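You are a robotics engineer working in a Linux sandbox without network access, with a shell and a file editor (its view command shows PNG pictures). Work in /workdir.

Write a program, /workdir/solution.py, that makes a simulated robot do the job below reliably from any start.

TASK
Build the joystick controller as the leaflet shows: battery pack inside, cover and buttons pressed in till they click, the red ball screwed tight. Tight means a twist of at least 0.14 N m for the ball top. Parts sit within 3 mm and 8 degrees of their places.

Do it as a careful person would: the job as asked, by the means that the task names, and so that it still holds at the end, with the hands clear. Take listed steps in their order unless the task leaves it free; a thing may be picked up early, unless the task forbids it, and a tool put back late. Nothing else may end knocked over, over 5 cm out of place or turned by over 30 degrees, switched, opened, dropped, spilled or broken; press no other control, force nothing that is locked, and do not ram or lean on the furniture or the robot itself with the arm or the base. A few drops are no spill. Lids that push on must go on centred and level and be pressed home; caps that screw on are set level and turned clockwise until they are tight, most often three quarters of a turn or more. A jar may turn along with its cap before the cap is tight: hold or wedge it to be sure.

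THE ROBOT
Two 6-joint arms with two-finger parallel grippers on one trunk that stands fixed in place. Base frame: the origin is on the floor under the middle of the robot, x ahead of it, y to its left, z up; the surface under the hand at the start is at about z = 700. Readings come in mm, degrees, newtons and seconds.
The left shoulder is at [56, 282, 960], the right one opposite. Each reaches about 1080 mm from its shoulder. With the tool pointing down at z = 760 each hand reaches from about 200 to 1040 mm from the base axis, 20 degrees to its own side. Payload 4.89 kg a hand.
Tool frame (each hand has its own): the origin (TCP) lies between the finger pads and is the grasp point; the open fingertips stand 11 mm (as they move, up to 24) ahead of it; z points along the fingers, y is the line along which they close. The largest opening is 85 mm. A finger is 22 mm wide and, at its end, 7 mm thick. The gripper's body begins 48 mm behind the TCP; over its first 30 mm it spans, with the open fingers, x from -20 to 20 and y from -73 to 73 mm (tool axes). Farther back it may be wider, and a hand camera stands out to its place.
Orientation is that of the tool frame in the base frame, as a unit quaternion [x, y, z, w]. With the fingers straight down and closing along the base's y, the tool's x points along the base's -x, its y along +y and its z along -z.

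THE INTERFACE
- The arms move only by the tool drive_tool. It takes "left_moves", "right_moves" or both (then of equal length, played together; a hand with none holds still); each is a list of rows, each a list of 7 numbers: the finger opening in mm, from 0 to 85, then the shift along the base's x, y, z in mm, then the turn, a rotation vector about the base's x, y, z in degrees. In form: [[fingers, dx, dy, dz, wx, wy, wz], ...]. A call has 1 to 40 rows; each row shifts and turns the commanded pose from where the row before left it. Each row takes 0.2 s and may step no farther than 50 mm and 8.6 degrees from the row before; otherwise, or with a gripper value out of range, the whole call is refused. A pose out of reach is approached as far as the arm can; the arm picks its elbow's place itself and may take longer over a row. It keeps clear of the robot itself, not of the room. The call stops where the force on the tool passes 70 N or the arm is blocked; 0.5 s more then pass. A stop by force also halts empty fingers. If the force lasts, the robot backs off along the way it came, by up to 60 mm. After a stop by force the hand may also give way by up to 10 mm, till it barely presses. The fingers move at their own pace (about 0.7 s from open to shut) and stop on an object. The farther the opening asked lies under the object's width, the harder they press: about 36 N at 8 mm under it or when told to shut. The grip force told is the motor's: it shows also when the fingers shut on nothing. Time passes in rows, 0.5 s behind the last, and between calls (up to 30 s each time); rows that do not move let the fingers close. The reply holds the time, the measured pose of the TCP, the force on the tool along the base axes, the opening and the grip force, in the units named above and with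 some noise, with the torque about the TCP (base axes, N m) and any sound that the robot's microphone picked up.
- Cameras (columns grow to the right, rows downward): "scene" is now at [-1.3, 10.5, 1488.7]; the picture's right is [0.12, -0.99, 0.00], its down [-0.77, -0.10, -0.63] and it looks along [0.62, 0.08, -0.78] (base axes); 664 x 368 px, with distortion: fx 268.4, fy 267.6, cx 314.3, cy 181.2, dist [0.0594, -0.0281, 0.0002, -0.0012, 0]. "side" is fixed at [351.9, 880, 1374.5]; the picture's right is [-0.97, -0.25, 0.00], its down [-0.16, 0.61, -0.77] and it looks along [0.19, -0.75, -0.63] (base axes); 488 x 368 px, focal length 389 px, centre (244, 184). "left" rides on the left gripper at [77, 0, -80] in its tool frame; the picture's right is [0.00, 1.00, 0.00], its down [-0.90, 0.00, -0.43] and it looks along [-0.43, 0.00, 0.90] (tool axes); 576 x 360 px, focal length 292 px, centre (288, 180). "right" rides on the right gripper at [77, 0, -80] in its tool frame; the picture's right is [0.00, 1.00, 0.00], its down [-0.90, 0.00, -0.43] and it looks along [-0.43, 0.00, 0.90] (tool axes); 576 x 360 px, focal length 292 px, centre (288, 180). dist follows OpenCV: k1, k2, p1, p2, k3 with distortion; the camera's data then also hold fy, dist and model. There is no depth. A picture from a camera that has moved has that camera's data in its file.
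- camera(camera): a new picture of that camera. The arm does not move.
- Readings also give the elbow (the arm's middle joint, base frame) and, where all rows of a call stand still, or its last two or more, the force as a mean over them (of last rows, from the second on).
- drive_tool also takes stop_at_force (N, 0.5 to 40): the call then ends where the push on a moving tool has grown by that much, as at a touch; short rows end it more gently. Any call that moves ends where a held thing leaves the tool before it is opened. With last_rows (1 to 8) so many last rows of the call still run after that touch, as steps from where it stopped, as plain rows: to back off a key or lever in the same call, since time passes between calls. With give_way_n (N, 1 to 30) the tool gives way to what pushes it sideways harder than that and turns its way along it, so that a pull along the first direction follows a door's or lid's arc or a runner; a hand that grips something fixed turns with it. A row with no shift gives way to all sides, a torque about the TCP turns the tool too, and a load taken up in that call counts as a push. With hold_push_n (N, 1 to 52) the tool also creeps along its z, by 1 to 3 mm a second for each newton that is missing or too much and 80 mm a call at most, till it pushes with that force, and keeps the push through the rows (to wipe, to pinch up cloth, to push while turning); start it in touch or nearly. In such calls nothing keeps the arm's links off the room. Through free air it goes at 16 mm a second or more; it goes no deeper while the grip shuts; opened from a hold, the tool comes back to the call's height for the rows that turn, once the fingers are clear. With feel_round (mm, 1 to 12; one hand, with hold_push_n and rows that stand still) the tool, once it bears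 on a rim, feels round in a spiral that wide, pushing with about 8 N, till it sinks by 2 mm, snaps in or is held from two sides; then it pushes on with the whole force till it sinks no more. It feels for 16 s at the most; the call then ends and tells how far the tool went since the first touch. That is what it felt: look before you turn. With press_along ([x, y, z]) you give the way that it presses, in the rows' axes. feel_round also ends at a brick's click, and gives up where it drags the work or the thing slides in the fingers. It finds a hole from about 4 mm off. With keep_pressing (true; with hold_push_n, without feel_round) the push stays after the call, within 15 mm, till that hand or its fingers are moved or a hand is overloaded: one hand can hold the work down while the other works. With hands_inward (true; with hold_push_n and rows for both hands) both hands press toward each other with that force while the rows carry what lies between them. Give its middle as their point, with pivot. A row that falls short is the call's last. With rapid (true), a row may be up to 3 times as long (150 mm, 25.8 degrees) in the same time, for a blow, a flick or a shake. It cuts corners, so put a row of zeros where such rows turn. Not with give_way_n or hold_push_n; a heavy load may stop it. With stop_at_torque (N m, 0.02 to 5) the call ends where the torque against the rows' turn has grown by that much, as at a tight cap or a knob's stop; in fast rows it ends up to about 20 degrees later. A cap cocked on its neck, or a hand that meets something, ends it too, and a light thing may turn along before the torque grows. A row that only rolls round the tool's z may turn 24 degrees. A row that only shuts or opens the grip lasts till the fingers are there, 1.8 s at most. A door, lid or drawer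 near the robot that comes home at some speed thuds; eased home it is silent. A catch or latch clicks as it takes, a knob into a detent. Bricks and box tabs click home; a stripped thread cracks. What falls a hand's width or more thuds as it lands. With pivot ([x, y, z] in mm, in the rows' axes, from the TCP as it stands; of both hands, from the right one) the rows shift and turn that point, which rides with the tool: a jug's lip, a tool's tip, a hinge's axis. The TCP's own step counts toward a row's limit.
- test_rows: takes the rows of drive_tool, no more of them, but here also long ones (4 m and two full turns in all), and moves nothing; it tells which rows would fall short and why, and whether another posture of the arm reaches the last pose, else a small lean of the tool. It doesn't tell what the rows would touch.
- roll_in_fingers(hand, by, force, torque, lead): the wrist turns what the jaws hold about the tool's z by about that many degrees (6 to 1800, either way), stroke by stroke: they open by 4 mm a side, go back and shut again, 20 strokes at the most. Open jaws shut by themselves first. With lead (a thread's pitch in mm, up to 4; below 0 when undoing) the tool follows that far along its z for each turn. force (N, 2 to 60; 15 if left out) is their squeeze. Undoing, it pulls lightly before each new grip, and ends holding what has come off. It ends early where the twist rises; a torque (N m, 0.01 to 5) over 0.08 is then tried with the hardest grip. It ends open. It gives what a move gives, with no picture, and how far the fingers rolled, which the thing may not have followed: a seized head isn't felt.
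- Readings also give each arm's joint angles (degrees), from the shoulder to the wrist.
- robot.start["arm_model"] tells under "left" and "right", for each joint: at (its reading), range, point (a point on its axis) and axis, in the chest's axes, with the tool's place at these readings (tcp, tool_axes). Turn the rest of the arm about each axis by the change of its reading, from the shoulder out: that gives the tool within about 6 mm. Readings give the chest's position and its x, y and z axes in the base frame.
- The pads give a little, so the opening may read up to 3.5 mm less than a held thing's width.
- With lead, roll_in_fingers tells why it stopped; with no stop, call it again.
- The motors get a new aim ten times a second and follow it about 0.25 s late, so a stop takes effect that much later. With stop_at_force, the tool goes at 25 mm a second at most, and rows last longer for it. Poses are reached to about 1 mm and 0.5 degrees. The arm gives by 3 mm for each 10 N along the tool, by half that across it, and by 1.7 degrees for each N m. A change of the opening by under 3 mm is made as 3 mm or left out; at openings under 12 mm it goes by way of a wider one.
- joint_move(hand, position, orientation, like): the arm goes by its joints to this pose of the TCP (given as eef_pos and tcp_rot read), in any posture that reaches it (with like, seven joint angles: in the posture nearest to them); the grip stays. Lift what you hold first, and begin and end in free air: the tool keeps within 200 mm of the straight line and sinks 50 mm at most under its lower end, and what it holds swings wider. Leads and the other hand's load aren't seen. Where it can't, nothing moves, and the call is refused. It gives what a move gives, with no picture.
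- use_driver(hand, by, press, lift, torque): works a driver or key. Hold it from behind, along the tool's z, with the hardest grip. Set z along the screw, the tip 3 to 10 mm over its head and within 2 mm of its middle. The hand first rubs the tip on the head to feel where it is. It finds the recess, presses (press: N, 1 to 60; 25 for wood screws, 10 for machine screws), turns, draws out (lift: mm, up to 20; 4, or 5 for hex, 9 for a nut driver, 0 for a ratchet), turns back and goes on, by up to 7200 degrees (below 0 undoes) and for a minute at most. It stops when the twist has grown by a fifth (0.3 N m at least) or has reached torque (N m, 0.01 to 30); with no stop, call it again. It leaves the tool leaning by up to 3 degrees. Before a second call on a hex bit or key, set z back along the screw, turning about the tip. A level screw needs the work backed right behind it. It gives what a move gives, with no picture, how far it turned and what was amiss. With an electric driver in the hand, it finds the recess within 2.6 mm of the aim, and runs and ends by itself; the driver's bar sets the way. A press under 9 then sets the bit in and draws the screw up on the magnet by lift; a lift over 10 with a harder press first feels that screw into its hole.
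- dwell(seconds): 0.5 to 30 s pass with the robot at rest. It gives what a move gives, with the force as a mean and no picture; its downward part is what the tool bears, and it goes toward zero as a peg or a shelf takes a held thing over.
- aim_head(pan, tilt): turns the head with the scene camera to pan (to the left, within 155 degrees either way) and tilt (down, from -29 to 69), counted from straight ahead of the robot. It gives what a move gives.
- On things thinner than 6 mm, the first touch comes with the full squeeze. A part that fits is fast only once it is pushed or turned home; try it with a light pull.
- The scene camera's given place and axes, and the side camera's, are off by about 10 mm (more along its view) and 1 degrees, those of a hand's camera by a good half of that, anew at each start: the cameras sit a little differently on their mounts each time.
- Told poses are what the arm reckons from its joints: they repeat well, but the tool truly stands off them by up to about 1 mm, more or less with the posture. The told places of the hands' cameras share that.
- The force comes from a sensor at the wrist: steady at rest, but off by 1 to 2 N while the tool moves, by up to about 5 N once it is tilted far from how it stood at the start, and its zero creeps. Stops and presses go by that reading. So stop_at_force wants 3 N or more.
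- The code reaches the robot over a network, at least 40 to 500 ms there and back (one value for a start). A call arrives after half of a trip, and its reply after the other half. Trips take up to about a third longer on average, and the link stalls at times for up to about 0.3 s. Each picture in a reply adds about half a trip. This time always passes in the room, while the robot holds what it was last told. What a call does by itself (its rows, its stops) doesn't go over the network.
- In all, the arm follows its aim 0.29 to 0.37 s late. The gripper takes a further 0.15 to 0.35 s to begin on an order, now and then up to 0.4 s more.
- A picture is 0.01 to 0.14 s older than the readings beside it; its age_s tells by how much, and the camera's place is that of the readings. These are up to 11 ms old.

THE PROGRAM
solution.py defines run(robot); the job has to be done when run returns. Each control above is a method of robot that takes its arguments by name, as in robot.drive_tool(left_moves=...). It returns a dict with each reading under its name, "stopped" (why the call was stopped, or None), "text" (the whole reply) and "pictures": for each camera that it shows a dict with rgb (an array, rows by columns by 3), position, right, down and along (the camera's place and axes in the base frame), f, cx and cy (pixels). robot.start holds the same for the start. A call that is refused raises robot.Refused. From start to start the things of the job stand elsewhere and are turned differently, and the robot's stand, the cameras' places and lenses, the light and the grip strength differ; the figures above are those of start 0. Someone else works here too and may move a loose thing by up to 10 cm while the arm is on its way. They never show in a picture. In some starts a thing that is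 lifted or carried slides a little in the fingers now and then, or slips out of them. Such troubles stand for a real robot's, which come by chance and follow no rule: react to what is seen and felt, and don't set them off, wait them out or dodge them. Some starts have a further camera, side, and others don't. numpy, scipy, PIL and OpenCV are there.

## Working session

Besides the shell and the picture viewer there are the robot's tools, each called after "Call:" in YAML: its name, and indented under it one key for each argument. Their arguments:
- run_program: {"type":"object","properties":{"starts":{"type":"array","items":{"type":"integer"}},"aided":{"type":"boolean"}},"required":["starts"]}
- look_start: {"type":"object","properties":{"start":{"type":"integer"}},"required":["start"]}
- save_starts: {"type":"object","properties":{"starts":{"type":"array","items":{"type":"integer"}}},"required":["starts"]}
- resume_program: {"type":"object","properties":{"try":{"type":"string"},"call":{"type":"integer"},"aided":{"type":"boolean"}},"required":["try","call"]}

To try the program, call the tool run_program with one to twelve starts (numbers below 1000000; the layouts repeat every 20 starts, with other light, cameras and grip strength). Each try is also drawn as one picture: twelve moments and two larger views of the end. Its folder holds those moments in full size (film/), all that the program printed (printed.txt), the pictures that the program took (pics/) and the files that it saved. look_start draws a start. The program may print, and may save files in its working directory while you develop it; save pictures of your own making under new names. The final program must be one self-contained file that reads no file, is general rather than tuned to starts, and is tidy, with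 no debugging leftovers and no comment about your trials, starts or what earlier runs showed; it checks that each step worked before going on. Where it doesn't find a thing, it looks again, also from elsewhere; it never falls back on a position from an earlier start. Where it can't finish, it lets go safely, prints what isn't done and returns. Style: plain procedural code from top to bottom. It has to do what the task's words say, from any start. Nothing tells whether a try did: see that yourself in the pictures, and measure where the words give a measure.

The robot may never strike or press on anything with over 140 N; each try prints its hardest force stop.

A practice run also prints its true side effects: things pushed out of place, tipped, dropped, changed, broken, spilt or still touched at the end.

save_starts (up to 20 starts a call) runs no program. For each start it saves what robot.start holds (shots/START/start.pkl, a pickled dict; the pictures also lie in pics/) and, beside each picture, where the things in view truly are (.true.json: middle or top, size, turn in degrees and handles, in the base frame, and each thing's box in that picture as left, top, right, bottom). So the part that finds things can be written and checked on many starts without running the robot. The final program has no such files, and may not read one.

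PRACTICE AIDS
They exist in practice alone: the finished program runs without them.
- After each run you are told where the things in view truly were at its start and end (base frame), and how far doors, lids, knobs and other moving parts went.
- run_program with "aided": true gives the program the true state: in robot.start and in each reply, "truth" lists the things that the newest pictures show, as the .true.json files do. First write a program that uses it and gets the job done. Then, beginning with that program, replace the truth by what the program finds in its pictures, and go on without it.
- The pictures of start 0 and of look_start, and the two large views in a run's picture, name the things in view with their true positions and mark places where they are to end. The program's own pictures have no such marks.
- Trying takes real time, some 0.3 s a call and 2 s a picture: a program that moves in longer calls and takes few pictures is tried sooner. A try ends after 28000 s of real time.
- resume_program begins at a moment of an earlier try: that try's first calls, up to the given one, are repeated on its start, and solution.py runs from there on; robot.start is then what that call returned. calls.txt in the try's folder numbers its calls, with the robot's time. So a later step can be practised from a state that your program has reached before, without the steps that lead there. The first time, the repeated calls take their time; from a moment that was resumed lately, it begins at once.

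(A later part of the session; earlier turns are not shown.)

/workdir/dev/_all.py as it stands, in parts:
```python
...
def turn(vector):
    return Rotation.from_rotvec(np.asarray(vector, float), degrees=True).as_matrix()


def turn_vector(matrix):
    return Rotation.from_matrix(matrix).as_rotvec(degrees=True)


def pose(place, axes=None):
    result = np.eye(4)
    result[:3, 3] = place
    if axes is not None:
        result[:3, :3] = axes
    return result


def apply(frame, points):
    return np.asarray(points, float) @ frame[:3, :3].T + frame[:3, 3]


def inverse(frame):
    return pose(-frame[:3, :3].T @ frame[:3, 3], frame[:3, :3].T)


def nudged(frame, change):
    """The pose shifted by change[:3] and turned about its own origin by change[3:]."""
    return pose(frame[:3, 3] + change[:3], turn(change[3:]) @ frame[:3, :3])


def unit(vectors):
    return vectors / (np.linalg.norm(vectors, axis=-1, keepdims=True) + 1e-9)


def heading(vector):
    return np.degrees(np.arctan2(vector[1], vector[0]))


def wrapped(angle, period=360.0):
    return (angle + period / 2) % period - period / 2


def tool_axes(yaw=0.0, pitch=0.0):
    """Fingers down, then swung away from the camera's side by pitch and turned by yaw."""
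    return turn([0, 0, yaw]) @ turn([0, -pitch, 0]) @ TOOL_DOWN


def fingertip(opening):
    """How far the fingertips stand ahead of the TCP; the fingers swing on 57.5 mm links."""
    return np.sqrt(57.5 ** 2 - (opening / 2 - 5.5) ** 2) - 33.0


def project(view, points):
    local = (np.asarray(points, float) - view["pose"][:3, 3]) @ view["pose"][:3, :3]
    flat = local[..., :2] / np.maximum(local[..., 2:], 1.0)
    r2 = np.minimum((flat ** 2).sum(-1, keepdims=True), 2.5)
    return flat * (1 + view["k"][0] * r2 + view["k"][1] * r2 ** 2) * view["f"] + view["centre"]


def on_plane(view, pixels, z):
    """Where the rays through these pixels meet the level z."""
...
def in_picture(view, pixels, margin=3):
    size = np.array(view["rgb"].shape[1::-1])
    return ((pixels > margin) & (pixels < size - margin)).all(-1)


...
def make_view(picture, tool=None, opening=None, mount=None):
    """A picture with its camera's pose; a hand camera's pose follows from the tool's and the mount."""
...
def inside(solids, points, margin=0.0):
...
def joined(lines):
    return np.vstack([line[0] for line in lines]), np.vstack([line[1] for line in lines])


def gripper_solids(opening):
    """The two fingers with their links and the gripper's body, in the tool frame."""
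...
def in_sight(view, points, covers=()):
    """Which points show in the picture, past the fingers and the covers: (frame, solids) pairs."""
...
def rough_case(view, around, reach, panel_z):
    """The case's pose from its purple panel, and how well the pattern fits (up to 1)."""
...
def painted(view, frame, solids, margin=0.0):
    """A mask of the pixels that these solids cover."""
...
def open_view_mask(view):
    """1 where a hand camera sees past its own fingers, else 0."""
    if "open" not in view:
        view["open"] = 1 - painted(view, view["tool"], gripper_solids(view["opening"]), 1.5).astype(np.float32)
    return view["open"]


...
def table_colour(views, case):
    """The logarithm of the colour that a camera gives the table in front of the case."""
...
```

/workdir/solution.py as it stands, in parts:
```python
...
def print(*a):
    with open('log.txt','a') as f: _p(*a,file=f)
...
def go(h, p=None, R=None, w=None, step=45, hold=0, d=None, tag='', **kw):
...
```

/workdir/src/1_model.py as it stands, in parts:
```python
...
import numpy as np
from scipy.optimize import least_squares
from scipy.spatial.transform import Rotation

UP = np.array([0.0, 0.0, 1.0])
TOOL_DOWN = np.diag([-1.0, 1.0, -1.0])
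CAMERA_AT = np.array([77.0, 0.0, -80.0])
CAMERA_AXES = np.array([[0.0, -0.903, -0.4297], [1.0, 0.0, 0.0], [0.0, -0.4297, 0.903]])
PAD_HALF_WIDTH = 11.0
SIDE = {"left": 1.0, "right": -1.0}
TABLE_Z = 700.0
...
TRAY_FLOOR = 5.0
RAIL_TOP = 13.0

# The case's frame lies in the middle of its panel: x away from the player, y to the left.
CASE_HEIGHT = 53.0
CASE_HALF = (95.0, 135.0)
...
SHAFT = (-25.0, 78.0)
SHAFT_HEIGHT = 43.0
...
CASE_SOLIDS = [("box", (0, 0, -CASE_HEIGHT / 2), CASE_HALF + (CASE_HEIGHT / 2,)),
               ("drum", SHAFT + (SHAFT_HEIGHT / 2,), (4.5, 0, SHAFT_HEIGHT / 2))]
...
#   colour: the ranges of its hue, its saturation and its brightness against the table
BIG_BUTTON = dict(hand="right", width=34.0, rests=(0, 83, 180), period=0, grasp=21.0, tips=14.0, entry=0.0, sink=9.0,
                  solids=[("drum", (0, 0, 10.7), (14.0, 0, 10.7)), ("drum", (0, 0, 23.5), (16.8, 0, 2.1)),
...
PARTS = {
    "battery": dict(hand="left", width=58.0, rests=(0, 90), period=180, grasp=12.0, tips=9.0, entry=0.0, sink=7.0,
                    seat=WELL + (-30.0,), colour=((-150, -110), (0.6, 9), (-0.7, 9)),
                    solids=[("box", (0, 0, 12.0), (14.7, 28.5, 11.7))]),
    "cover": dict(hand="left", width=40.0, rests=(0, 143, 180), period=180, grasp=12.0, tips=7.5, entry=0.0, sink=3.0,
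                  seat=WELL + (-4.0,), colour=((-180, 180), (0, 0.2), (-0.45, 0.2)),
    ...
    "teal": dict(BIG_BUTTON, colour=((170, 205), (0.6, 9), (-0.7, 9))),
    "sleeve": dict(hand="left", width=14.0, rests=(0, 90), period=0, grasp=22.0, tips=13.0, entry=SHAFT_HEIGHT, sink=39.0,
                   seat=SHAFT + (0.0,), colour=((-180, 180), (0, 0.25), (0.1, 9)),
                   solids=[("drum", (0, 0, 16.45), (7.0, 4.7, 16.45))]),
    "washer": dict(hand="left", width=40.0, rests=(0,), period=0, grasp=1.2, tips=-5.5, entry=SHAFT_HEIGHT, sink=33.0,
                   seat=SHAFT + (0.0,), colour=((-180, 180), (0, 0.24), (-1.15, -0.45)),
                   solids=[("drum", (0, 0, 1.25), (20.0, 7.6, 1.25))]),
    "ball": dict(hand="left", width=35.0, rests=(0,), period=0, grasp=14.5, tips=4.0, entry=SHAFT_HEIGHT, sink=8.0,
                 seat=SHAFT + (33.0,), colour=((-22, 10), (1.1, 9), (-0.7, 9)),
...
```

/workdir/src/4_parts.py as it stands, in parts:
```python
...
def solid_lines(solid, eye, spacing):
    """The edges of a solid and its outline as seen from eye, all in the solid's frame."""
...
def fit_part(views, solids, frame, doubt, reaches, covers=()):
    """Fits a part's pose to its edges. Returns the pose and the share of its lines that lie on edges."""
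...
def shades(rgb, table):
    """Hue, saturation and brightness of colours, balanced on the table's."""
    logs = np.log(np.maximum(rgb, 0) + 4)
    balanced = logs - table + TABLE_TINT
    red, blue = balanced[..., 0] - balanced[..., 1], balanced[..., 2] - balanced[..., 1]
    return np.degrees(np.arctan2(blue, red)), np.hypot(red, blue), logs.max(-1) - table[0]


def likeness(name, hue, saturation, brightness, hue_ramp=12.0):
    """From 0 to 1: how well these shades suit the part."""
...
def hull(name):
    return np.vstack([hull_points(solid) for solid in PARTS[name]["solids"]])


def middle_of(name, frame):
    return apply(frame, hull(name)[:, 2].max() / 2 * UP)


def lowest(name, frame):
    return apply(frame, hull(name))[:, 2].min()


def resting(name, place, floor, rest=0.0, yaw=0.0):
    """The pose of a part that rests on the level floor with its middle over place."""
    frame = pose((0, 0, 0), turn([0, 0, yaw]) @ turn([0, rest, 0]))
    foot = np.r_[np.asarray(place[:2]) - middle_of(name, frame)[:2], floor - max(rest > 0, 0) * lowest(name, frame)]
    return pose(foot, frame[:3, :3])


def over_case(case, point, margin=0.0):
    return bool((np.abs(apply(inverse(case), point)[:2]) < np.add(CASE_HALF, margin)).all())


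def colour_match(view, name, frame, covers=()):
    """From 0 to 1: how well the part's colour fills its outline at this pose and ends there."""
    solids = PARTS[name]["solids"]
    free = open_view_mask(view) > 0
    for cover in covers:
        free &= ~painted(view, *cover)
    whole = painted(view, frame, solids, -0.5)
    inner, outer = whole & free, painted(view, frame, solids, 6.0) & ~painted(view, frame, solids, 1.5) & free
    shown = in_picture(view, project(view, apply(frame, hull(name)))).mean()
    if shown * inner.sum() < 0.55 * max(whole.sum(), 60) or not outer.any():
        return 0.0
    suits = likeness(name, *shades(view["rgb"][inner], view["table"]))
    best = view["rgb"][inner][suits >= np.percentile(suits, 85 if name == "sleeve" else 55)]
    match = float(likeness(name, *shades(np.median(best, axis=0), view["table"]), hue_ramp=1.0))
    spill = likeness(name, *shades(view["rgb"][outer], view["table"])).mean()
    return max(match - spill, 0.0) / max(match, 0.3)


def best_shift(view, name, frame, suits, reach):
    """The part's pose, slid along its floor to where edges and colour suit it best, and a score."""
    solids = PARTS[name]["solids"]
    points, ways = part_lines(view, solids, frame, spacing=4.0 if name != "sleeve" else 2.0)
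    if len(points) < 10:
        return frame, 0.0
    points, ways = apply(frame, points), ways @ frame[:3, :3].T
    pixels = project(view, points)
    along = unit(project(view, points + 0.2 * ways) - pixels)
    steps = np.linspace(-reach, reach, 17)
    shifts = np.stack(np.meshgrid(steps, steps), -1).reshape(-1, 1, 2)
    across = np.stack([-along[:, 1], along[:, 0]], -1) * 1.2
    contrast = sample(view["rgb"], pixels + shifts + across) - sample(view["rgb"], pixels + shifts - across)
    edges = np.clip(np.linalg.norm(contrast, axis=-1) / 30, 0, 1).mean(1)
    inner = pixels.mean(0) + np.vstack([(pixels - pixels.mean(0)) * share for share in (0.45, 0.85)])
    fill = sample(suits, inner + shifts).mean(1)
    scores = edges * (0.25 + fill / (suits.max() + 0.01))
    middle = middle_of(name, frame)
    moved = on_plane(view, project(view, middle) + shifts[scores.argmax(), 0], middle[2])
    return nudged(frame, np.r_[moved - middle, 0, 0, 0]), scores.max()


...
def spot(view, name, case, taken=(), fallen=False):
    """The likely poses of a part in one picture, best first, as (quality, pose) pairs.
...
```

```bash
cd /workdir
cat > src/5_motion.py <<'E'


# ---------------------------------------------------------------- moving and looking
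# An arm is a dict: the robot, the hand's name, its last reply, what it was last told, what is known of
# its camera, and the work (the case's pose, the parts' last poses, the parts that are in), which both share.

class GiveUp(Exception):
    """The job can't go on."""


def new_arm(robot, hand, work):
    arm = {"robot": robot, "hand": hand, "work": work, "reply": robot.start, "snaps": 0,
           "mount": pose(CAMERA_AT, CAMERA_AXES), "table": None, "panel": TABLE_Z + CASE_HEIGHT}
    arm["aim"], arm["opening"] = tool_pose(arm), min(reading(arm, "width"), 85.0)
    return arm


def reading(arm, name):
    return arm["reply"][arm["hand"] + "_" + name]


def tool_pose(arm):
    return pose(reading(arm, "eef_pos"), Rotation.from_quat(reading(arm, "tcp_rot")).as_matrix())


def command(arm, control, **arguments):
    """Calls one of the robot's controls, keeps the reply and counts the snaps heard."""
    arm["reply"] = getattr(arm["robot"], control)(**arguments)
    arm["snaps"] += any("heard" in line and "snap" in line for line in arm["reply"]["text"].splitlines())
    return arm["reply"]


def lean_and_yaw(axes):
    """The tool's lean from straight down, as a rotation vector, with its yaw as the third number."""
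    sideways = np.cross(-UP, axes[:, 2])
    lean = unit(sideways) * np.degrees(np.arctan2(np.linalg.norm(sideways), -axes[2, 2]))
    return lean + UP * heading(-(turn(-lean) @ axes)[:, 0])


def move(arm, goal=None, opening=None, step=45.0, hold=0, **options):
    """Moves the tool straight to goal and holds still for some rows. Tells whether it got there."""
    start = arm["aim"]
    goal = start if goal is None else goal
    arm["opening"] = float(np.clip(arm["opening"] if opening is None else opening, 0, 85))
    first, last = lean_and_yaw(start[:3, :3]), lean_and_yaw(goal[:3, :3])
    shift = goal[:3, 3] - start[:3, 3]
    count = int(np.ceil(max(np.linalg.norm(shift) / step, (np.linalg.norm((last - first)[:2]) + abs(last - first)[2]) / 8, 1)))
    way = [turn(angles * [1, 1, 0]) @ turn(angles * UP) for angles in np.linspace(first, last, count + 1)]
    rows = [[arm["opening"], *map(float, shift / count), *map(float, turn_vector(after @ before.T))]
            for before, after in zip(way, way[1:])]
    rows += [[arm["opening"]] + [0.0] * 6] * hold
    for index in range(0, len(rows), 40):
        if command(arm, "drive_tool", **{arm["hand"] + "_moves": rows[index:index + 40]}, **options)["stopped"]:
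            break
    tool = tool_pose(arm)
    there = np.linalg.norm(tool[:3, 3] - goal[:3, 3]) < 3 and np.linalg.norm(turn_vector(tool[:3, :3] @ goal[:3, :3].T)) < 2
    there = bool(there and not arm["reply"]["stopped"] and "hold_push_n" not in options)
    arm["aim"] = goal if there else tool
    return there


def raised(frame, height):
    return pose(frame[:3, 3] + height * UP, frame[:3, :3])


def at_height(frame, z):
    return raised(frame, z - frame[2, 3])


def rise(arm, height, **options):
    """Goes straight up by this much, even if the last order lies deeper than the tool stands."""
    goal = raised(pose(tool_pose(arm)[:3, 3], arm["aim"][:3, :3]), height)
    for _ in range(3):
        if move(arm, goal, **options) or tool_pose(arm)[2, 3] > goal[2, 3] - 3:
            return


def settle(arm, goal, point=(0.0, 0.0, 0.0), **options):
    """Goes to goal and trims until this point of the tool frame is in its place."""
    if not move(arm, goal, hold=1, **options) and (arm["reply"]["stopped"] or not move(arm, goal, hold=1, **options)):
        return False
    for _ in range(4):
        error = apply(goal, point) - apply(tool_pose(arm), point)
        if np.linalg.norm(error[:2]) < 0.3 and abs(error[2]) < 0.8:
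            break
        if not move(arm, nudged(arm["aim"], np.r_[0.8 * error, 0, 0, 0]), hold=1):
            return False
    return True


def travel(arm, goal, opening=None):
    """Takes the empty hand to goal: up, across above everything on the case, and down."""
    here = tool_pose(arm)
    level = arm["panel"] + SHAFT_HEIGHT + 75
    if here[2, 3] < level - 3 and np.linalg.norm((goal - here)[:2, 3]) > 5:
        rise(arm, level - here[2, 3])
    if goal[2, 3] < level - 3 and np.linalg.norm((goal - here)[:2, 3]) > 5:
        move(arm, at_height(goal, level), opening)
    return move(arm, goal, opening, hold=1) or move(arm, goal, opening, hold=1)


def park(arm):
    travel(arm, pose((480.0, SIDE[arm["hand"]] * 520.0, 1000.0), TOOL_DOWN), 85.0)


def picture(arm):
    taken = arm["robot"].camera(camera=arm["hand"])["pictures"][arm["hand"]]
    view = make_view(taken, tool_pose(arm), reading(arm, "width"), arm["mount"])
    view["table"] = arm["table"]
    return view


def look_at(arm, point, distance, yaw=0.0, pitch=0.0, above=25.0):
    """A picture with the point this far from the camera and this far above the picture's middle."""
    axes = tool_axes(yaw, pitch)
    travel(arm, pose(point - axes @ (CAMERA_AT + CAMERA_AXES @ [0, -above, distance]), axes), 85.0)
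    return picture(arm)


def seat_pose(case, name, height=0.0):
    return case @ pose(PARTS[name]["seat"] + height * UP)


def built(work):
    """What stands on the case, as (pose, solids) pairs."""
    return [(seat_pose(work["case"], name), PARTS[name]["solids"]) for name in work["done"] if name != "battery"]


def scan_for_case(arm):
    """Where the head camera sees the case."""
    best, best_score = None, 0.1
    for pan, tilt in ((0, 52), (-25, 52), (25, 52), (0, 38), (0, 65)):
        command(arm, "aim_head", pan=pan, tilt=tilt)
        view = make_view(arm["robot"].camera(camera="scene")["pictures"]["scene"])
        case, score = rough_case(view, on_plane(view, view["centre"], arm["panel"]), 350, arm["panel"])
        if score > best_score:
            best, best_score = case, score
        if best_score > 0.22:
            break
    if best is None:
        raise GiveUp("the case is not to be seen")
    return best


def calibrate(arm):
    """Finds the case with the hand camera, and from five views of it how that camera sits on the hand."""
    work, side = arm["work"], SIDE[arm["hand"]]
    for distance, reach in ((270, 70), (340, 160), (300, 120)):
        arm["mount"] = pose(CAMERA_AT, CAMERA_AXES)
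        views = [look_at(arm, work["case"][:3, 3], distance)]
        case, score = rough_case(views[0], work["case"][:2, 3], reach, arm["panel"])
        if score < 0.3:
            continue
        work["case"] = case
        seen = fit_case(views, case, (10, 10, 10, 3), (12, 8, 5, 3, 2), work["done"], built(work))[0]
        case, mount = at_height(seen, arm["panel"]), raised(arm["mount"], seen[2, 3] - arm["panel"])
        views += [look_at(arm, case[:3, 3], far, side * yaw, pitch)
                  for yaw, pitch, far in ((50, 5, 250), (0, 22, 240), (-35, -12, 240), (-85, 5, 280))]
        case, mount, share = fit_case(views, case, (10, 10, 5, 3), (14, 10, 7, 5, 3, 2, 1.5), work["done"], built(work),
                                      mount, (8, 8, 10, 1, 1, 1))
        if share > 0.7:
            work["case"], arm["mount"], arm["panel"], arm["table"] = case, mount, case[2, 3], table_colour(views, case)
            return
    raise GiveUp("the %s camera can't make out the case" % arm["hand"])


def track_case(arm, view, covers=()):
    """Follows small shifts of the case in this picture. Tells whether it is still about where it was."""
    work = arm["work"]
    for reaches in ((4, 3, 2, 1.5), (14, 10, 7, 4, 3, 2, 1.5)):
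        case, _, share = fit_case([view], work["case"], (3, 3, 0.01, 1), reaches, work["done"], built(work) + list(covers))
        if share > 0.65:
            work["case"] = case
            return True
    return False


def refind_case(arm, held_solids=None, held=None):
    """Looks for the case anew from high above; the hand keeps what it holds."""
    work = arm["work"]
    for offset in ((0, 0), (-70, 80), (-70, -80), (60, 0)):
        rise(arm, max(arm["panel"] + 150 - tool_pose(arm)[2, 3], 0))
        move(arm, pose(work["case"][:3, 3] + [offset[0] - 20, offset[1], 220], TOOL_DOWN), step=30, hold=1)
        view = picture(arm)
        case, score = rough_case(view, work["case"][:2, 3], 130, arm["panel"])
        if score > 0.25:
            before, work["case"] = work["case"], case
            if track_case(arm, view, [] if held is None else [(view["tool"] @ held, held_solids)]):
                return
            work["case"] = before
    raise GiveUp("the case is no longer to be seen")
E
cat > src/6_steps.py <<'E'


# ---------------------------------------------------------------- finding and taking a part

def upright(frame):
    return frame[2, 2] > np.cos(np.radians(25))


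def look_down(arm, place, height):
    """A picture from nearly straight above this place of the table."""
    travel(arm, pose((place[0] + 25.0, place[1], arm["panel"] - CASE_HEIGHT + height), TOOL_DOWN), 85.0)
    return picture(arm)


def survey(arm, view, wanted):
    """Notes where this picture shows the hand's loose parts. Returns the wanted one's quality and pose."""
    work, result = arm["work"], (0.0, None)
    for name, part in PARTS.items():
        if name in work["done"] or part["hand"] != arm["hand"]:
            continue
        known = work["parts"].get(name)
        if name != wanted and known is not None:
            if not in_sight(view, middle_of(name, known)[None])[0] or colour_match(view, name, known) > 0.5:
                continue
        taken = [seat_pose(work["case"], other)[:3, 3] for other in work["done"]]
        taken += [middle_of(other, frame) for other, frame in work["parts"].items() if other != name
                  and other not in work["done"] and colour_match(view, other, frame) > 0.5]
        taken += work["ruled out"].get(name, [])
        spots = spot(view, name, work["case"], taken, fallen=name == wanted)
        if spots and name == wanted:
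            result = spots[0]
        elif spots and spots[0][0] > SURE:
            work["parts"][name] = spots[0][1]
    return result


def find_part(arm, name):
    """Looks for the part where it was last seen, then ever farther around. Returns its pose and a view from above."""
    work, side = arm["work"], SIDE[arm["hand"]]
    known = work["parts"].get(name)
    last = apply(work["case"], (-15, side * 290, 0))[:2] if known is None else middle_of(name, known)[:2]
    around = [np.array([x, side * y]) for x in (400.0, 600.0, 780.0) for y in (-230.0, 20.0, 270.0, 520.0)]
    stations = [(last, 185.0)] * (known is not None) + [(last - [50, 0], 300.0)]
    stations += [(place, 300.0) for place in sorted(around, key=lambda place: np.linalg.norm(place - last))]
    best = (0.0, None)
    for index, (place, height) in enumerate(stations):
        view = look_down(arm, place, height)
        quality, frame = survey(arm, view, name)
        if frame is not None and quality > 0.45 and (height > 200 or np.linalg.norm(middle_of(name, frame)[:2] - place) > 45):
            view = look_down(arm, middle_of(name, frame), 185.0 + 35 * over_case(work["case"], frame[:3, 3]))
            quality, frame = survey(arm, view, name)
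        if quality > best[0]:
            best = (quality, frame, view)
        if best[0] > SURE or (best[0] > 0.45 and index > 1):
            work["parts"][name] = best[1]
            return best[1:]
    raise GiveUp("the %s is not to be found" % name)


def floor_under(arm, name, frame):
    """The level that the part rests on, and the level that the fingertips must stay above."""
    table, low = arm["panel"] - CASE_HEIGHT, lowest(name, frame)
    if over_case(arm["work"]["case"], middle_of(name, frame)):
        return arm["panel"], arm["panel"]
    levels = table + np.array([0, TRAY_FLOOR] + [RAIL_TOP] * (name == "washer"))
    level = levels[np.abs(levels - low).argmin()]
    return level, min(level, table + TRAY_FLOOR)


def grip_pose(name, frame, axes, floor):
    """The tool's pose for a deep grip on the part with these axes, the fingertips above the floor."""
    part = PARTS[name]
    middle = apply(frame, part["grasp"] * UP)
    depth = part["grasp"] - part["tips"] if upright(frame) else 9.0
    corner = middle[2] + depth * axes[2, 2] - PAD_HALF_WIDTH * abs(axes[2, 0])
    depth -= max(floor + 0.5 - corner, 0) / -axes[2, 2]
    return pose(middle + (depth - fingertip(part["width"])) * axes[:, 2], axes)


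def clearance(arm, name, tool, opening):
    """About how far the open gripper at this pose stays from the case and the other parts."""
    work = arm["work"]
    others = [(frame, PARTS[other]["solids"]) for other, frame in work["parts"].items()
              if other != name and other not in work["done"]]
    fingers = gripper_solids(opening)
    finger_points = apply(tool, joined([solid_lines(solid, UP, 4.0) for solid in fingers])[0])
    for margin in (0.0, 1.5, 3.0, 5.0):
        for frame, solids in others + built(work) + [(work["case"], CASE_SOLIDS)]:
            points = apply(frame, joined([solid_lines(solid, 300 * UP, 4.0) for solid in solids])[0])
            above = finger_points[finger_points[:, 2] < points[:, 2].max() - 0.1]
            if inside(fingers, apply(inverse(tool), points[points[:, 2] > finger_points[:, 2].min()]), margin).any() \
                    or inside(solids, apply(inverse(frame), above), margin).any():
                return margin - 1.5
    return 5.0


def choose_grip(arm, name, frame):
    """The tool's yaw and the opening that take the part and keep clear of its neighbours."""
    part, work = PARTS[name], arm["work"]
    if part["period"] or not upright(frame):
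        yaws = [wrapped(heading(frame[:3, 1]) - 90, 180)]
    else:
        first = heading(work["case"][:3, 0]) - 90 * SIDE[arm["hand"]] * (name == "washer")
        yaws = [wrapped(first + change, 181) for change in (0, 30, -30, 60, -60, 90)]
        yaws = np.roll(yaws, work["misses"].get(name, 0))
    floor = floor_under(arm, name, frame)[1]
    options = [(yaw, part["width"] + room) for room in (14.0, 7.0) for yaw in yaws]
    return max(options, key=lambda option: min(clearance(arm, name, grip_pose(name, frame, tool_axes(option[0]), floor), option[1]), 3.0))


def refit(arm, views, name, frame):
    """The part's pose from several views, put on its floor where it is near it, and the share of edges met."""
    part = PARTS[name]
    turning = 3.0 if part["period"] or not upright(frame) else 0.01
    covers = [(raised(arm["work"]["case"], -1.0), CASE_SOLIDS[:1])]
    free, share = fit_part(views, part["solids"], frame, (3, 3, 3, 2, 2, turning), (6, 4, 3, 2), covers)
    level = floor_under(arm, name, free)[0]
    rest = min(part["rests"], key=lambda rest: abs(np.cos(np.radians(rest)) - free[2, 2]))
    flat = resting(name, middle_of(name, free), level, rest, heading(free[:3, 1]) - 90)
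    flat, flat_share = fit_part(views, part["solids"], flat, (3, 3, 0.01, 0.01, 0.01, turning), (3, 2, 1.5), covers)
    return (flat, flat_share) if flat_share > share - 0.1 else (free, share)


def holding(arm, name):
    return not arm["reply"]["stopped"] and abs(reading(arm, "width") - PARTS[name]["width"]) < 3.5


def take(arm, name, frame, view, axes, opening):
    """Grips the part and lifts it. Returns its pose in the tool frame, or None if the hand is empty."""
    part, work = PARTS[name], arm["work"]
    views = [view]
    for stage in ("above", "around"):
        floor = floor_under(arm, name, frame)[1]
        grip = grip_pose(name, frame, axes, floor)
        if stage == "above":
            top = apply(frame, hull(name))[:, 2].max()
            tips = apply(grip, fingertip(opening) * UP)[2] - PAD_HALF_WIDTH * abs(axes[2, 0])
            height = max(top + 10 - tips, 22.0)
            there = travel(arm, raised(grip, height + 25), opening) and move(arm, raised(grip, height), hold=1, stop_at_force=5)
        else:
            there = move(arm, raised(grip, height)) and move(arm, grip, step=3.0, hold=1, stop_at_force=5)
        if not there:
            work["misses"][name] = work["misses"].get(name, 0) + 1
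            rise(arm, 50)
            return None
        views.append(picture(arm))
        closer, share = refit(arm, views[-2:], name, frame)
        if share < 0.4 or np.linalg.norm((closer - frame)[:2, 3]) > 4 \
                or fit_part(views[-1:], part["solids"], closer, (0.3,) * 6, (2,))[1] < 0.4:
            rise(arm, 50)
            return None
        frame = work["parts"][name] = closer
    move(arm, opening=part["width"] - 10, hold=2)
    if not holding(arm, name):
        work["misses"][name] = work["misses"].get(name, 0) + 1
        move(arm, opening=opening, hold=1)
        rise(arm, 50)
        return None
    held = centred(inverse(tool_pose(arm)) @ frame, name)
    move(arm, raised(arm["aim"], 12), step=6.0)
    if holding(arm, name):
        move(arm, raised(arm["aim"], max(arm["panel"] + 22 - lowest(name, frame), 35.0) - 12), step=25.0)
    return held if holding(arm, name) else lose(arm, name, held)


def centred(held, name):
    """A part's pose in the tool frame once the fingers have pushed it to their middle and squared it."""
    own_z = unit(held[:3, 2] * [1, 0, 1])
    own_y = np.array([0.0, 1.0 if held[1, 1] > 0 else -1.0, 0.0])
    axes = np.stack([np.cross(own_y, own_z), own_y, own_z], -1)
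    grasp = PARTS[name]["grasp"] * UP
    return pose(apply(held, grasp) * [1, 0, 1] - axes @ grasp, axes)


def lose(arm, name, held):
    """Notes where a part left the fingers, lets it come to rest and clears the place."""
    arm["work"]["parts"][name] = tool_pose(arm) @ held
    rise(arm, 40)
    move(arm, opening=85.0, hold=8)


def check_grip(view, name, held):
    """The held part's pose in the tool frame as this picture shows it, if it has slid or swung."""
    local = dict(view, pose=inverse(view["tool"]) @ view["pose"], tool=np.eye(4))
    solids = PARTS[name]["solids"]
    steady, steady_share = fit_part([local], solids, held, (0.5, 0.1, 0.01, 0.01, 0.01, 0.01), (3, 2, 1.5))
    best, best_share = steady, steady_share + 0.08 * (abs(steady[0, 3] - held[0, 3]) < 0.8)
    for slide in (0.0, 2.5, 5.0, 8.0, 11.0):
        slid, share = fit_part([local], solids, raised(held, slide), (0.15, 0.1, 3, 0.01, 3, 0.01), (6, 4, 3, 2, 1.5))
        if share > best_share:
            best, best_share = slid, share
    return best


def carry(arm, name, held, goal):
    """Carries the held part, at the height it needs, to above its goal and down to it. Tells if it is still held."""
    case, here = arm["work"]["case"], tool_pose(arm)
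    path = np.linspace((here @ held)[:2, 3], goal[:2, 3], 40)
    near_shaft = np.linalg.norm(path - apply(case, SHAFT + (0,))[:2], axis=1).min() < 62
    level = max(arm["panel"] + (SHAFT_HEIGHT + 14 if near_shaft else 22), lowest(name, goal))
    first = raised(here, max(level - lowest(name, here @ held), 0))
    across = raised(goal, level - lowest(name, goal)) @ inverse(held)
    for before, target in ((here, first), (first, across), (across, goal @ inverse(held))):
        if np.abs(target - before).max() > 2.0 or np.abs(target - before)[:3, :3].max() > 0.02:
            move(arm, target, step=25.0, hold=1)
            if not holding(arm, name):
                lose(arm, name, held)
                return False
    return True


def put_down(arm, name, held, rest, yaw):
    """Sets the held part down on the free table in front of the case, in this rest pose, and lets go."""
    work = arm["work"]
    table = arm["panel"] - CASE_HEIGHT
    others = [frame[:2, 3] for other, frame in work["parts"].items() if other != name and other not in work["done"]]
    places = [apply(work["case"], (-CASE_HALF[0] - 90, y, 0))[:2] for y in (0, -70, 70)]
    place = max(places, key=lambda place: min([np.linalg.norm(place - other) for other in others] + [130.0]))
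    goal = resting(name, place, table, rest, yaw)
    if not carry(arm, name, held, raised(goal, CASE_HEIGHT + 22)):
        return
    move(arm, raised(goal, 8) @ inverse(held), step=20.0)
    move(arm, raised(goal, -3) @ inverse(held), step=1.0, stop_at_force=3)
    work["parts"][name] = goal
    move(arm, opening=PARTS[name]["width"] + 20, hold=2)
    move(arm, nudged(arm["aim"], np.r_[-30 * arm["aim"][:3, 2] + 15 * UP, 0, 0, 0]), step=15.0)
    rise(arm, 110)


def turn_over(arm, name, frame, view):
    """Brings a fallen part a step nearer to standing upright.

    First it is laid down in the open, its top to the side away from the arm. There the hand takes it
    leaning one way, leans far over the other way and sets it down."""
    side = SIDE[arm["hand"]]
    rest = np.degrees(np.arccos(frame[2, 2]))
    across = heading(frame[:3, 1]) - 90
    in_the_open = apply(inverse(arm["work"]["case"]), middle_of(name, frame))[0] < -CASE_HALF[0] - 70
    period = 360 if 100 < rest < 165 or "button" in PARTS[name]["label"] and rest < 165 else 180
    if rest > 165 and not PARTS[name]["period"]:
        across = -90 * side
    if in_the_open and abs(wrapped(across + 90 * side, period)) < 25:
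        yaw = 90 * side + wrapped(across + 90 * side, period)
        frame = resting(name, middle_of(name, frame), lowest(name, frame), rest, yaw - 180)
        held = take(arm, name, frame, view, tool_axes(yaw, -22), PARTS[name]["width"] + 16)
        if held is not None:
            put_down(arm, name, held, max(rest - 85, 0) * (rest > 100), -90 * side)
    else:
        yaw, opening = choose_grip(arm, name, frame)
        held = take(arm, name, frame, view, tool_axes(yaw), opening)
        if held is not None:
            put_down(arm, name, held, rest, -90 * side)


# ---------------------------------------------------------------- fitting a part

def over_seat(arm, name, held, height):
    """The held part's pose, upright, with its foot this far over its entry."""
    part, case = PARTS[name], arm["work"]["case"]
    now = heading((arm["aim"] @ held)[:3, 1]) - 90
    tool_yaw = lean_and_yaw(arm["aim"][:3, :3])[2]
    wanted = wrapped(heading(case[:3, 0]), 180) if name != "washer" else tool_yaw
    yaw = now + wanted - tool_yaw
    if part["period"]:
        yaw += wrapped(heading(case[:3, 0]) - yaw, 180)
    return pose(apply(case, part["seat"][:2] + (part["entry"] + height,)), turn([0, 0, yaw]))


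def depth_reached(arm, name, held):
    return arm["panel"] + PARTS[name]["entry"] - (tool_pose(arm) @ held)[2, 3]


def lead_in(arm, name, held):
    """Leads the held part into its hole or onto the shaft. Tells whether it went in; if not, the hand is empty."""
    part = PARTS[name]
    for _ in range(5):
        if not carry(arm, name, held, over_seat(arm, name, held, 14.0 if part["entry"] else 22.0)):
            return False
        view = picture(arm)
        held = check_grip(view, name, held)
        if not track_case(arm, view, [(view["tool"] @ held, part["solids"])]):
            refind_case(arm, part["solids"], held)
            continue
        goal = over_seat(arm, name, held, 3.0)
        if np.linalg.norm((goal - tool_pose(arm) @ held)[:2, 3]) > 6:
            continue
        if settle(arm, goal @ inverse(held), held[:3, 3], step=5.0):
            move(arm, raised(arm["aim"], -3.0 - part["sink"]), step=1.5, stop_at_force=4)
            if -1.5 < depth_reached(arm, name, held) < part["within"] and "left the tool" not in (arm["reply"]["stopped"] or ""):
                move(arm, hold=4, hold_push_n=5, feel_round=2.5)
        if abs(reading(arm, "width") - part["width"]) > 3.5:
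            lose(arm, name, held)
            return False
        if depth_reached(arm, name, held) > part["within"]:
            return True
        rise(arm, max(depth_reached(arm, name, held), 0) + 14, step=8.0)
    put_down(arm, name, held, 0, heading((arm["aim"] @ held)[:3, 0]))
    return False


def let_go(arm, name):
    move(arm, opening=PARTS[name]["width"] + 6, hold=1)
    rise(arm, 30 + 25 * (name == "washer"), step=15.0)


def press_home(arm, name):
    """Presses on the part's middle with shut fingers. Tells whether it went home, with a snap if it has one."""
    part, snaps = PARTS[name], arm["work"]["snaps before"]
    home = pose(apply(seat_pose(arm["work"]["case"], name), (part["height"] + fingertip(0)) * UP), arm["aim"][:3, :3])
    travel(arm, raised(home, 22), 0.0)
    move(arm, raised(home, -3), step=2.0, stop_at_force=4)
    if tool_pose(arm)[2, 3] > home[2, 3] + 4:
        move(arm, hold=4, hold_push_n=8)
    is_home = False
    if -2.5 < tool_pose(arm)[2, 3] - home[2, 3] < 4:
        for force in (8, 20) if name == "battery" else (15, 25, 35, 45, 52):
            move(arm, hold=4, hold_push_n=force)
            proud = tool_pose(arm)[2, 3] - home[2, 3]
            is_home = abs(proud) < 1.5 if name == "battery" else arm["snaps"] > snaps or (force > 50 and abs(proud) < 0.7)
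            if is_home:
                break
    rise(arm, 45, step=20.0)
    return is_home


def sits(arm, name):
    """How far above its seat the part stands, or None if a look doesn't show it there."""
    part, work = PARTS[name], arm["work"]
    seat = seat_pose(work["case"], name)
    travel(arm, pose(apply(seat, (0, 0, max(part["height"], part["entry"] - part["seat"][2]) + 65)), TOOL_DOWN), 60.0)
    view = picture(arm)
    if not track_case(arm, view, [(seat, part["solids"])]):
        refind_case(arm)
        return sits(arm, name)
    sunk = raised(work["case"], -8.5 if name == "battery" else -1.0)
    covers = [(sunk, CASE_SOLIDS[:1]), (work["case"], CASE_SOLIDS[1:] * (name in ("sleeve", "washer")))] + built(work)
    best, best_share = None, 0.45
    for height in (0.0, 4.0, 8.0):
        seat = seat_pose(work["case"], name, height)
        frame, share = fit_part([view], part["solids"], seat, (0.3, 0.3, 3, 1, 1, 0.01), (4, 3, 2, 1.5), covers)
        if share > best_share and frame[2, 2] > np.cos(np.radians(8)) and colour_fill(view, name, frame, covers[1:]) > 0.2:
            best, best_share = frame[2, 3] - seat[2, 3] + height, share + 0.05
    return best


def twist(arm):
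    """The mean clockwise twist that the tool exerts about the vertical, in N m."""
    return np.mean([command(arm, "dwell", seconds=0.5)[arm["hand"] + "_torque"][2] for _ in range(4)])


def screw_tight(arm):
    """Screws the ball, which the hand holds on the thread, down till it is tight. Tells whether it is."""
    hand, start = arm["hand"], tool_pose(arm)
    move(arm, hold=3, hold_push_n=5)
    for _ in range(8):
        reply = command(arm, "roll_in_fingers", hand=hand, by=720, force=20, torque=0.2, lead=1.0)
        arm["aim"], arm["opening"] = tool_pose(arm), reading(arm, "width")
        if "twist" in (reply["stopped"] or "") or start[2, 3] - arm["aim"][2, 3] > 10:
            break
    ball = seat_pose(arm["work"]["case"], "ball")
    grip = grip_pose("ball", ball, tool_axes(heading(ball[:3, 0]) + 30), ball[2, 3])
    grip[:2, 3] = tool_pose(arm)[:2, 3]
    move(arm, opening=50.0)
    move(arm, grip, hold=1)
    slack = twist(arm)
    move(arm, opening=0.0, hold=2)
    tight = False
    for _ in range(16):
        move(arm, nudged(arm["aim"], (0, 0, 0, 0, 0, -5)), hold=1)
        if twist(arm) - slack > TIGHT:
            tight = True
            break
    move(arm, opening=55.0, hold=1)
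    rise(arm, 45, step=15.0)
    return tight


def fit_in(arm, name):
    """Brings one part to its seat, over again where a step fails."""
    work = arm["work"]
    work["snaps before"] = arm["snaps"]
    carried = False
    for _ in range(12):
        if not carried or sits(arm, name) is None:
            frame, view = find_part(arm, name)
            if not upright(frame):
                turn_over(arm, name, frame, view)
                continue
            yaw, opening = choose_grip(arm, name, frame)
            held = take(arm, name, frame, view, tool_axes(yaw), opening)
            if held is None:
                continue
            carried = True
            if not lead_in(arm, name, held):
                continue
            work["parts"][name] = seat_pose(work["case"], name)
            if name != "ball":
                let_go(arm, name)
        if name == "ball":
            home = screw_tight(arm)
        else:
            home = name in ("sleeve", "washer") or press_home(arm, name)
        height = sits(arm, name) if home else None
        if height is not None and height < 2.5:
            work["done"].append(name)
            return
    raise GiveUp("the %s would not go in" % name)


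def run(robot):
    work = {"case": None, "parts": {}, "done": [], "misses": {}, "ruled out": {}}
    arms = {hand: new_arm(robot, hand, work) for hand in SIDE}
    arm = arms["right"]
    try:
        for hand in SIDE:
            park(arms[hand])
        work["case"] = scan_for_case(arm)
        calibrate(arm)
        for name, part in PARTS.items():
            if part["hand"] != arm["hand"]:
                park(arm)
                arm = arms[part["hand"]]
                work["case"] = at_height(work["case"], arm["panel"])
                if arm["table"] is None:
                    calibrate(arm)
            fit_in(arm, name)
        print("The controller is built.")
    except (GiveUp, robot.Refused) as trouble:
        print("Not done: %s; still to fit: %s." % (trouble, ", ".join(name for name in PARTS if name not in work["done"])))
    park(arm)
E
python3 - <<'E'
p='/workdir/src/1_model.py'; s=open(p).read()
s=s.replace('''RAIL_TOP = 13.0
''','''RAIL_TOP = 13.0
SURE = 0.62
TIGHT = 0.23
''')
s=s.replace('BIG_BUTTON = dict(hand="right", width=34.0, rests=(0, 83, 180), period=0, grasp=21.0, tips=14.0, entry=0.0, sink=9.0,','BIG_BUTTON = dict(label="button", hand="right", width=34.0, height=32.0, rests=(0, 83, 180), period=0, grasp=21.0, tips=14.0, entry=0.0, sink=9.0, within=5.0,')
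s=s.replace('"battery": dict(hand="left", width=58.0,','"battery": dict(label="battery", hand="left", width=58.0, height=24.0, within=3.5,')
s=s.replace('"cover": dict(hand="left", width=40.0,','"cover": dict(label="cover", hand="left", width=40.0, height=18.0, within=1.5,').replace('tips=7.5, entry=0.0, sink=3.0','tips=7.5, entry=0.0, sink=4.0')
s=s.replace('"sleeve": dict(hand="left", width=14.0,','"sleeve": dict(label="sleeve", hand="left", width=14.0, height=33.0, within=20.0,')
s=s.replace('"washer": dict(hand="left", width=40.0,','"washer": dict(label="washer", hand="left", width=40.0, height=2.5, within=16.0,')
s=s.replace('"ball": dict(hand="left", width=35.0,','"ball": dict(label="ball", hand="left", width=35.0, height=32.0, within=1.5,').replace('entry=SHAFT_HEIGHT, sink=8.0','entry=SHAFT_HEIGHT, sink=6.0')
s=s.replace('from scipy.optimize import least_squares\n','')
open(p,'w').write(s)
p='/workdir/src/4_parts.py'; s=open(p).read()
a=s.index('def colour_match'); b=s.index('def best_shift')
s=s[:a]+'''def colour_fill(view, name, frame, covers=()):
    """From 0 to 1: how well the colour within the part's outline at this pose suits it."""
    whole = painted(view, frame, PARTS[name]["solids"], -0.5)
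    inner = whole & (open_view_mask(view) > 0)
    for cover in covers:
        inner &= ~painted(view, *cover)
    shown = in_picture(view, project(view, apply(frame, hull(name)))).mean()
    if shown * inner.sum() < (0.2 if covers else 0.55) * max(whole.sum(), 60):
        return 0.0
    colours = view["rgb"][inner]
    suits = likeness(name, *shades(colours, view["table"]))
    best = colours[suits >= np.percentile(suits, 85 if name == "sleeve" else 55)]
    return float(likeness(name, *shades(np.median(best, axis=0), view["table"]), hue_ramp=1.0))


def colour_match(view, name, frame):
    """From 0 to 1: how well the part's colour fills its outline at this pose and ends there."""
    solids, fill = PARTS[name]["solids"], colour_fill(view, name, frame)
    around = painted(view, frame, solids, 6.0) & ~painted(view, frame, solids, 1.5) & (open_view_mask(view) > 0)
    if not fill or not around.any():
        return 0.0
    colours = view["rgb"][around]
    spill = likeness(name, *shades(colours, view["table"])) * (colours.min(-1) < 235)
    return max(fill - spill.mean(), 0.0) / max(fill, 0.3)


'''+s[b:]
open(p,'w').write(s)
E
cat > dev/hook.py <<'E'


# ---- dev instrumentation
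import time as _time, pickle as _pickle, traceback as _tb
np.set_printoptions(suppress=True, precision=2, linewidth=200)
_S = {'n': 0, 'depth': 0}
def _log(*a):
    with open('log.txt', 'a') as f: print(' ' * _S['depth'], *a, file=f)
def _fmt(x):
    if isinstance(x, np.ndarray) and x.shape == (4, 4): return 'P%s z%s y%.1f' % (x[:3, 3].round(1), x[:3, 2].round(2), heading(x[:3, 1]) - 90)
    if isinstance(x, np.ndarray): return str(x) if x.size < 5 else 'arr'
    if isinstance(x, dict): return '' if 'robot' in x else 'view%s' % x.get('n', '') if 'rgb' in x else 'dict'
    if isinstance(x, (tuple, list)): return '(' + ', '.join(_fmt(i) for i in x[:4]) + ')'
    if isinstance(x, (float, np.floating)): return '%.2f' % x
    return str(x)
def _wrap(name, quiet=False):
    f = globals()[name]
    def g(*a, **k):
        if not quiet: _log('>', name, *[_fmt(x) for x in a if not isinstance(x, list)]); _S['depth'] += 1
        try: r = f(*a, **k)
        finally: _S['depth'] -= not quiet
        _log('<', name, *([_fmt(x) for x in a if isinstance(x, str)] if quiet else []), '=', _fmt(r)); return r
    globals()[name] = g
for _n in 'calibrate find_part take carry put_down turn_over lead_in press_home sits screw_tight fit_in refind_case lose scan_for_case'.split(): _wrap(_n)
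for _n in 'survey choose_grip refit check_grip track_case twist'.split(): _wrap(_n, True)
_fit_case = fit_case
def fit_case(*a, **k):
    r = _fit_case(*a, **k); _log('  case', _fmt(r[0]), 'share %.2f' % r[2]); return r
_command = command
def command(arm, control, **k):
    r = _command(arm, control, **k); h = arm['hand']
    extra = [l for l in r['text'].split('\n') if not l.startswith(('t:', 'left_', 'right_', 'chest', 'head pan', 'left joints', 'right joints')) and 'changed by as much' not in l]
    rows = k.get(h + '_moves')
    if control != 'dwell': _log('.', control[:5], h[0], rows and (rows[0][0], np.sum(rows, 0)[1:].round(1)), {a: b for a, b in k.items() if 'moves' not in a} or '', 'at', r[h + '_eef_pos'], 'F', r[h + '_wrist_force'], 'w', r[h + '_width'], 't', r['t'], *extra)
    return r
_picture = picture
def picture(arm):
    v = _picture(arm); _S['n'] += 1; v['n'] = _S['n']
    w = arm['work']
    _pickle.dump(dict(jpg=cv2.imencode('.png', np.clip(v['rgb'], 0, 255).round().astype(np.uint8))[1], view={a: b for a, b in v.items() if a != 'rgb'}, work=w, panel=arm['panel'], mount=arm['mount']), open('v%03d.pkl' % _S['n'], 'wb'))
    _log('picture', _S['n']); return v
_run = run
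def run(robot):
    t = _time.process_time()
    try: _run(robot)
    except Exception: _log(_tb.format_exc()); print(_tb.format_exc()[-700:])
    print('cpu %.0f s, pictures %d' % (_time.process_time() - t, _S['n']))
E
cat > dev/build.sh <<'E'
#!/bin/bash
cd /workdir; cat src/*.py "$@" > solution.py; python3 -m py_compile solution.py && python3 -m pyflakes solution.py 2>/dev/null; wc -l solution.py
E
chmod +x dev/build.sh; dev/build.sh dev/hook.py
```

```text
1283 solution.py
```

Call:
run_program:
  starts: [1]

```text
start 1: the program ran to its end; ended at 700 s after 552 calls; force stops 0; side effects: none; picture: runs/012_start1/film.png
truly, at the start (base frame, mm): battery pack middle [690.0, 275.0, 717.0], turned -90.0 degrees; lever sleeve middle [498.0, 428.0, 716.0], turned -140.0 degrees; dust washer middle [585.0, 235.0, 714.0], turned -90.0 degrees; red arcade button middle [648.0, -240.0, 721.0], turned 176.0 degrees; yellow arcade button middle [778.0, -330.0, 721.0], turned 176.0 degrees; green arcade button middle [716.0, -245.0, 721.0], turned 176.0 degrees; blue arcade button middle [710.0, -325.0, 721.0], turned 176.0 degrees; orange arcade button middle [642.0, -320.0, 721.0], turned 176.0 degrees; teal arcade button middle [580.0, -235.0, 721.0], turned 176.0 degrees; small white arcade button middle [574.0, -315.0, 721.0], turned 176.0 degrees; small pink arcade button middle [783.0, -250.0, 721.0], turned 176.0 degrees; battery cover middle [770.0, 275.0, 714.0], turned -90.0 degrees; ball top middle [637.0, 275.0, 721.0], turned -180.0 degrees; button tray middle [679.0, -282.0, 706.0], turned -94.0 degrees; lever parts tray middle [675.0, 275.0, 708.0], turned -90.0 degrees; joystick controller case middle [690.0, 0.0,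 748.0], turned -90.0 degrees
truly, at the end (base frame, mm): battery pack middle [758.0, 69.0, 735.0], turned -90.0 degrees; lever sleeve middle [498.0, 428.0, 716.0], turned -140.0 degrees; dust washer middle [585.0, 235.0, 714.0], turned -90.0 degrees; red arcade button middle [692.0, -12.0, 747.0], turned 172.0 degrees; yellow arcade button middle [702.0, -56.0, 747.0], turned 172.0 degrees; green arcade button middle [692.0, -100.0, 747.0], turned 172.0 degrees; blue arcade button middle [638.0, -12.0, 747.0], turned 171.0 degrees; orange arcade button middle [648.0, -56.0, 747.0], turned 171.0 degrees; teal arcade button middle [638.0, -100.0, 747.0], turned 171.0 degrees; small white arcade button middle [758.0, -45.0, 747.0], turned 171.0 degrees; small pink arcade button middle [758.0, -95.0, 747.0], turned 171.0 degrees; battery cover middle [758.0, 70.0, 758.0], turned -90.0 degrees; ball top middle [637.0, 275.0, 721.0], turned 180.0 degrees; button tray middle [679.0, -282.0, 706.0], turned -94.0 degrees; lever parts tray middle [675.0, 275.0, 708.0], turned -90.0 degrees
Not done: the sleeve would not go in; still to fit: sleeve, washer, ball.
cpu 35 s, pictures 115
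```

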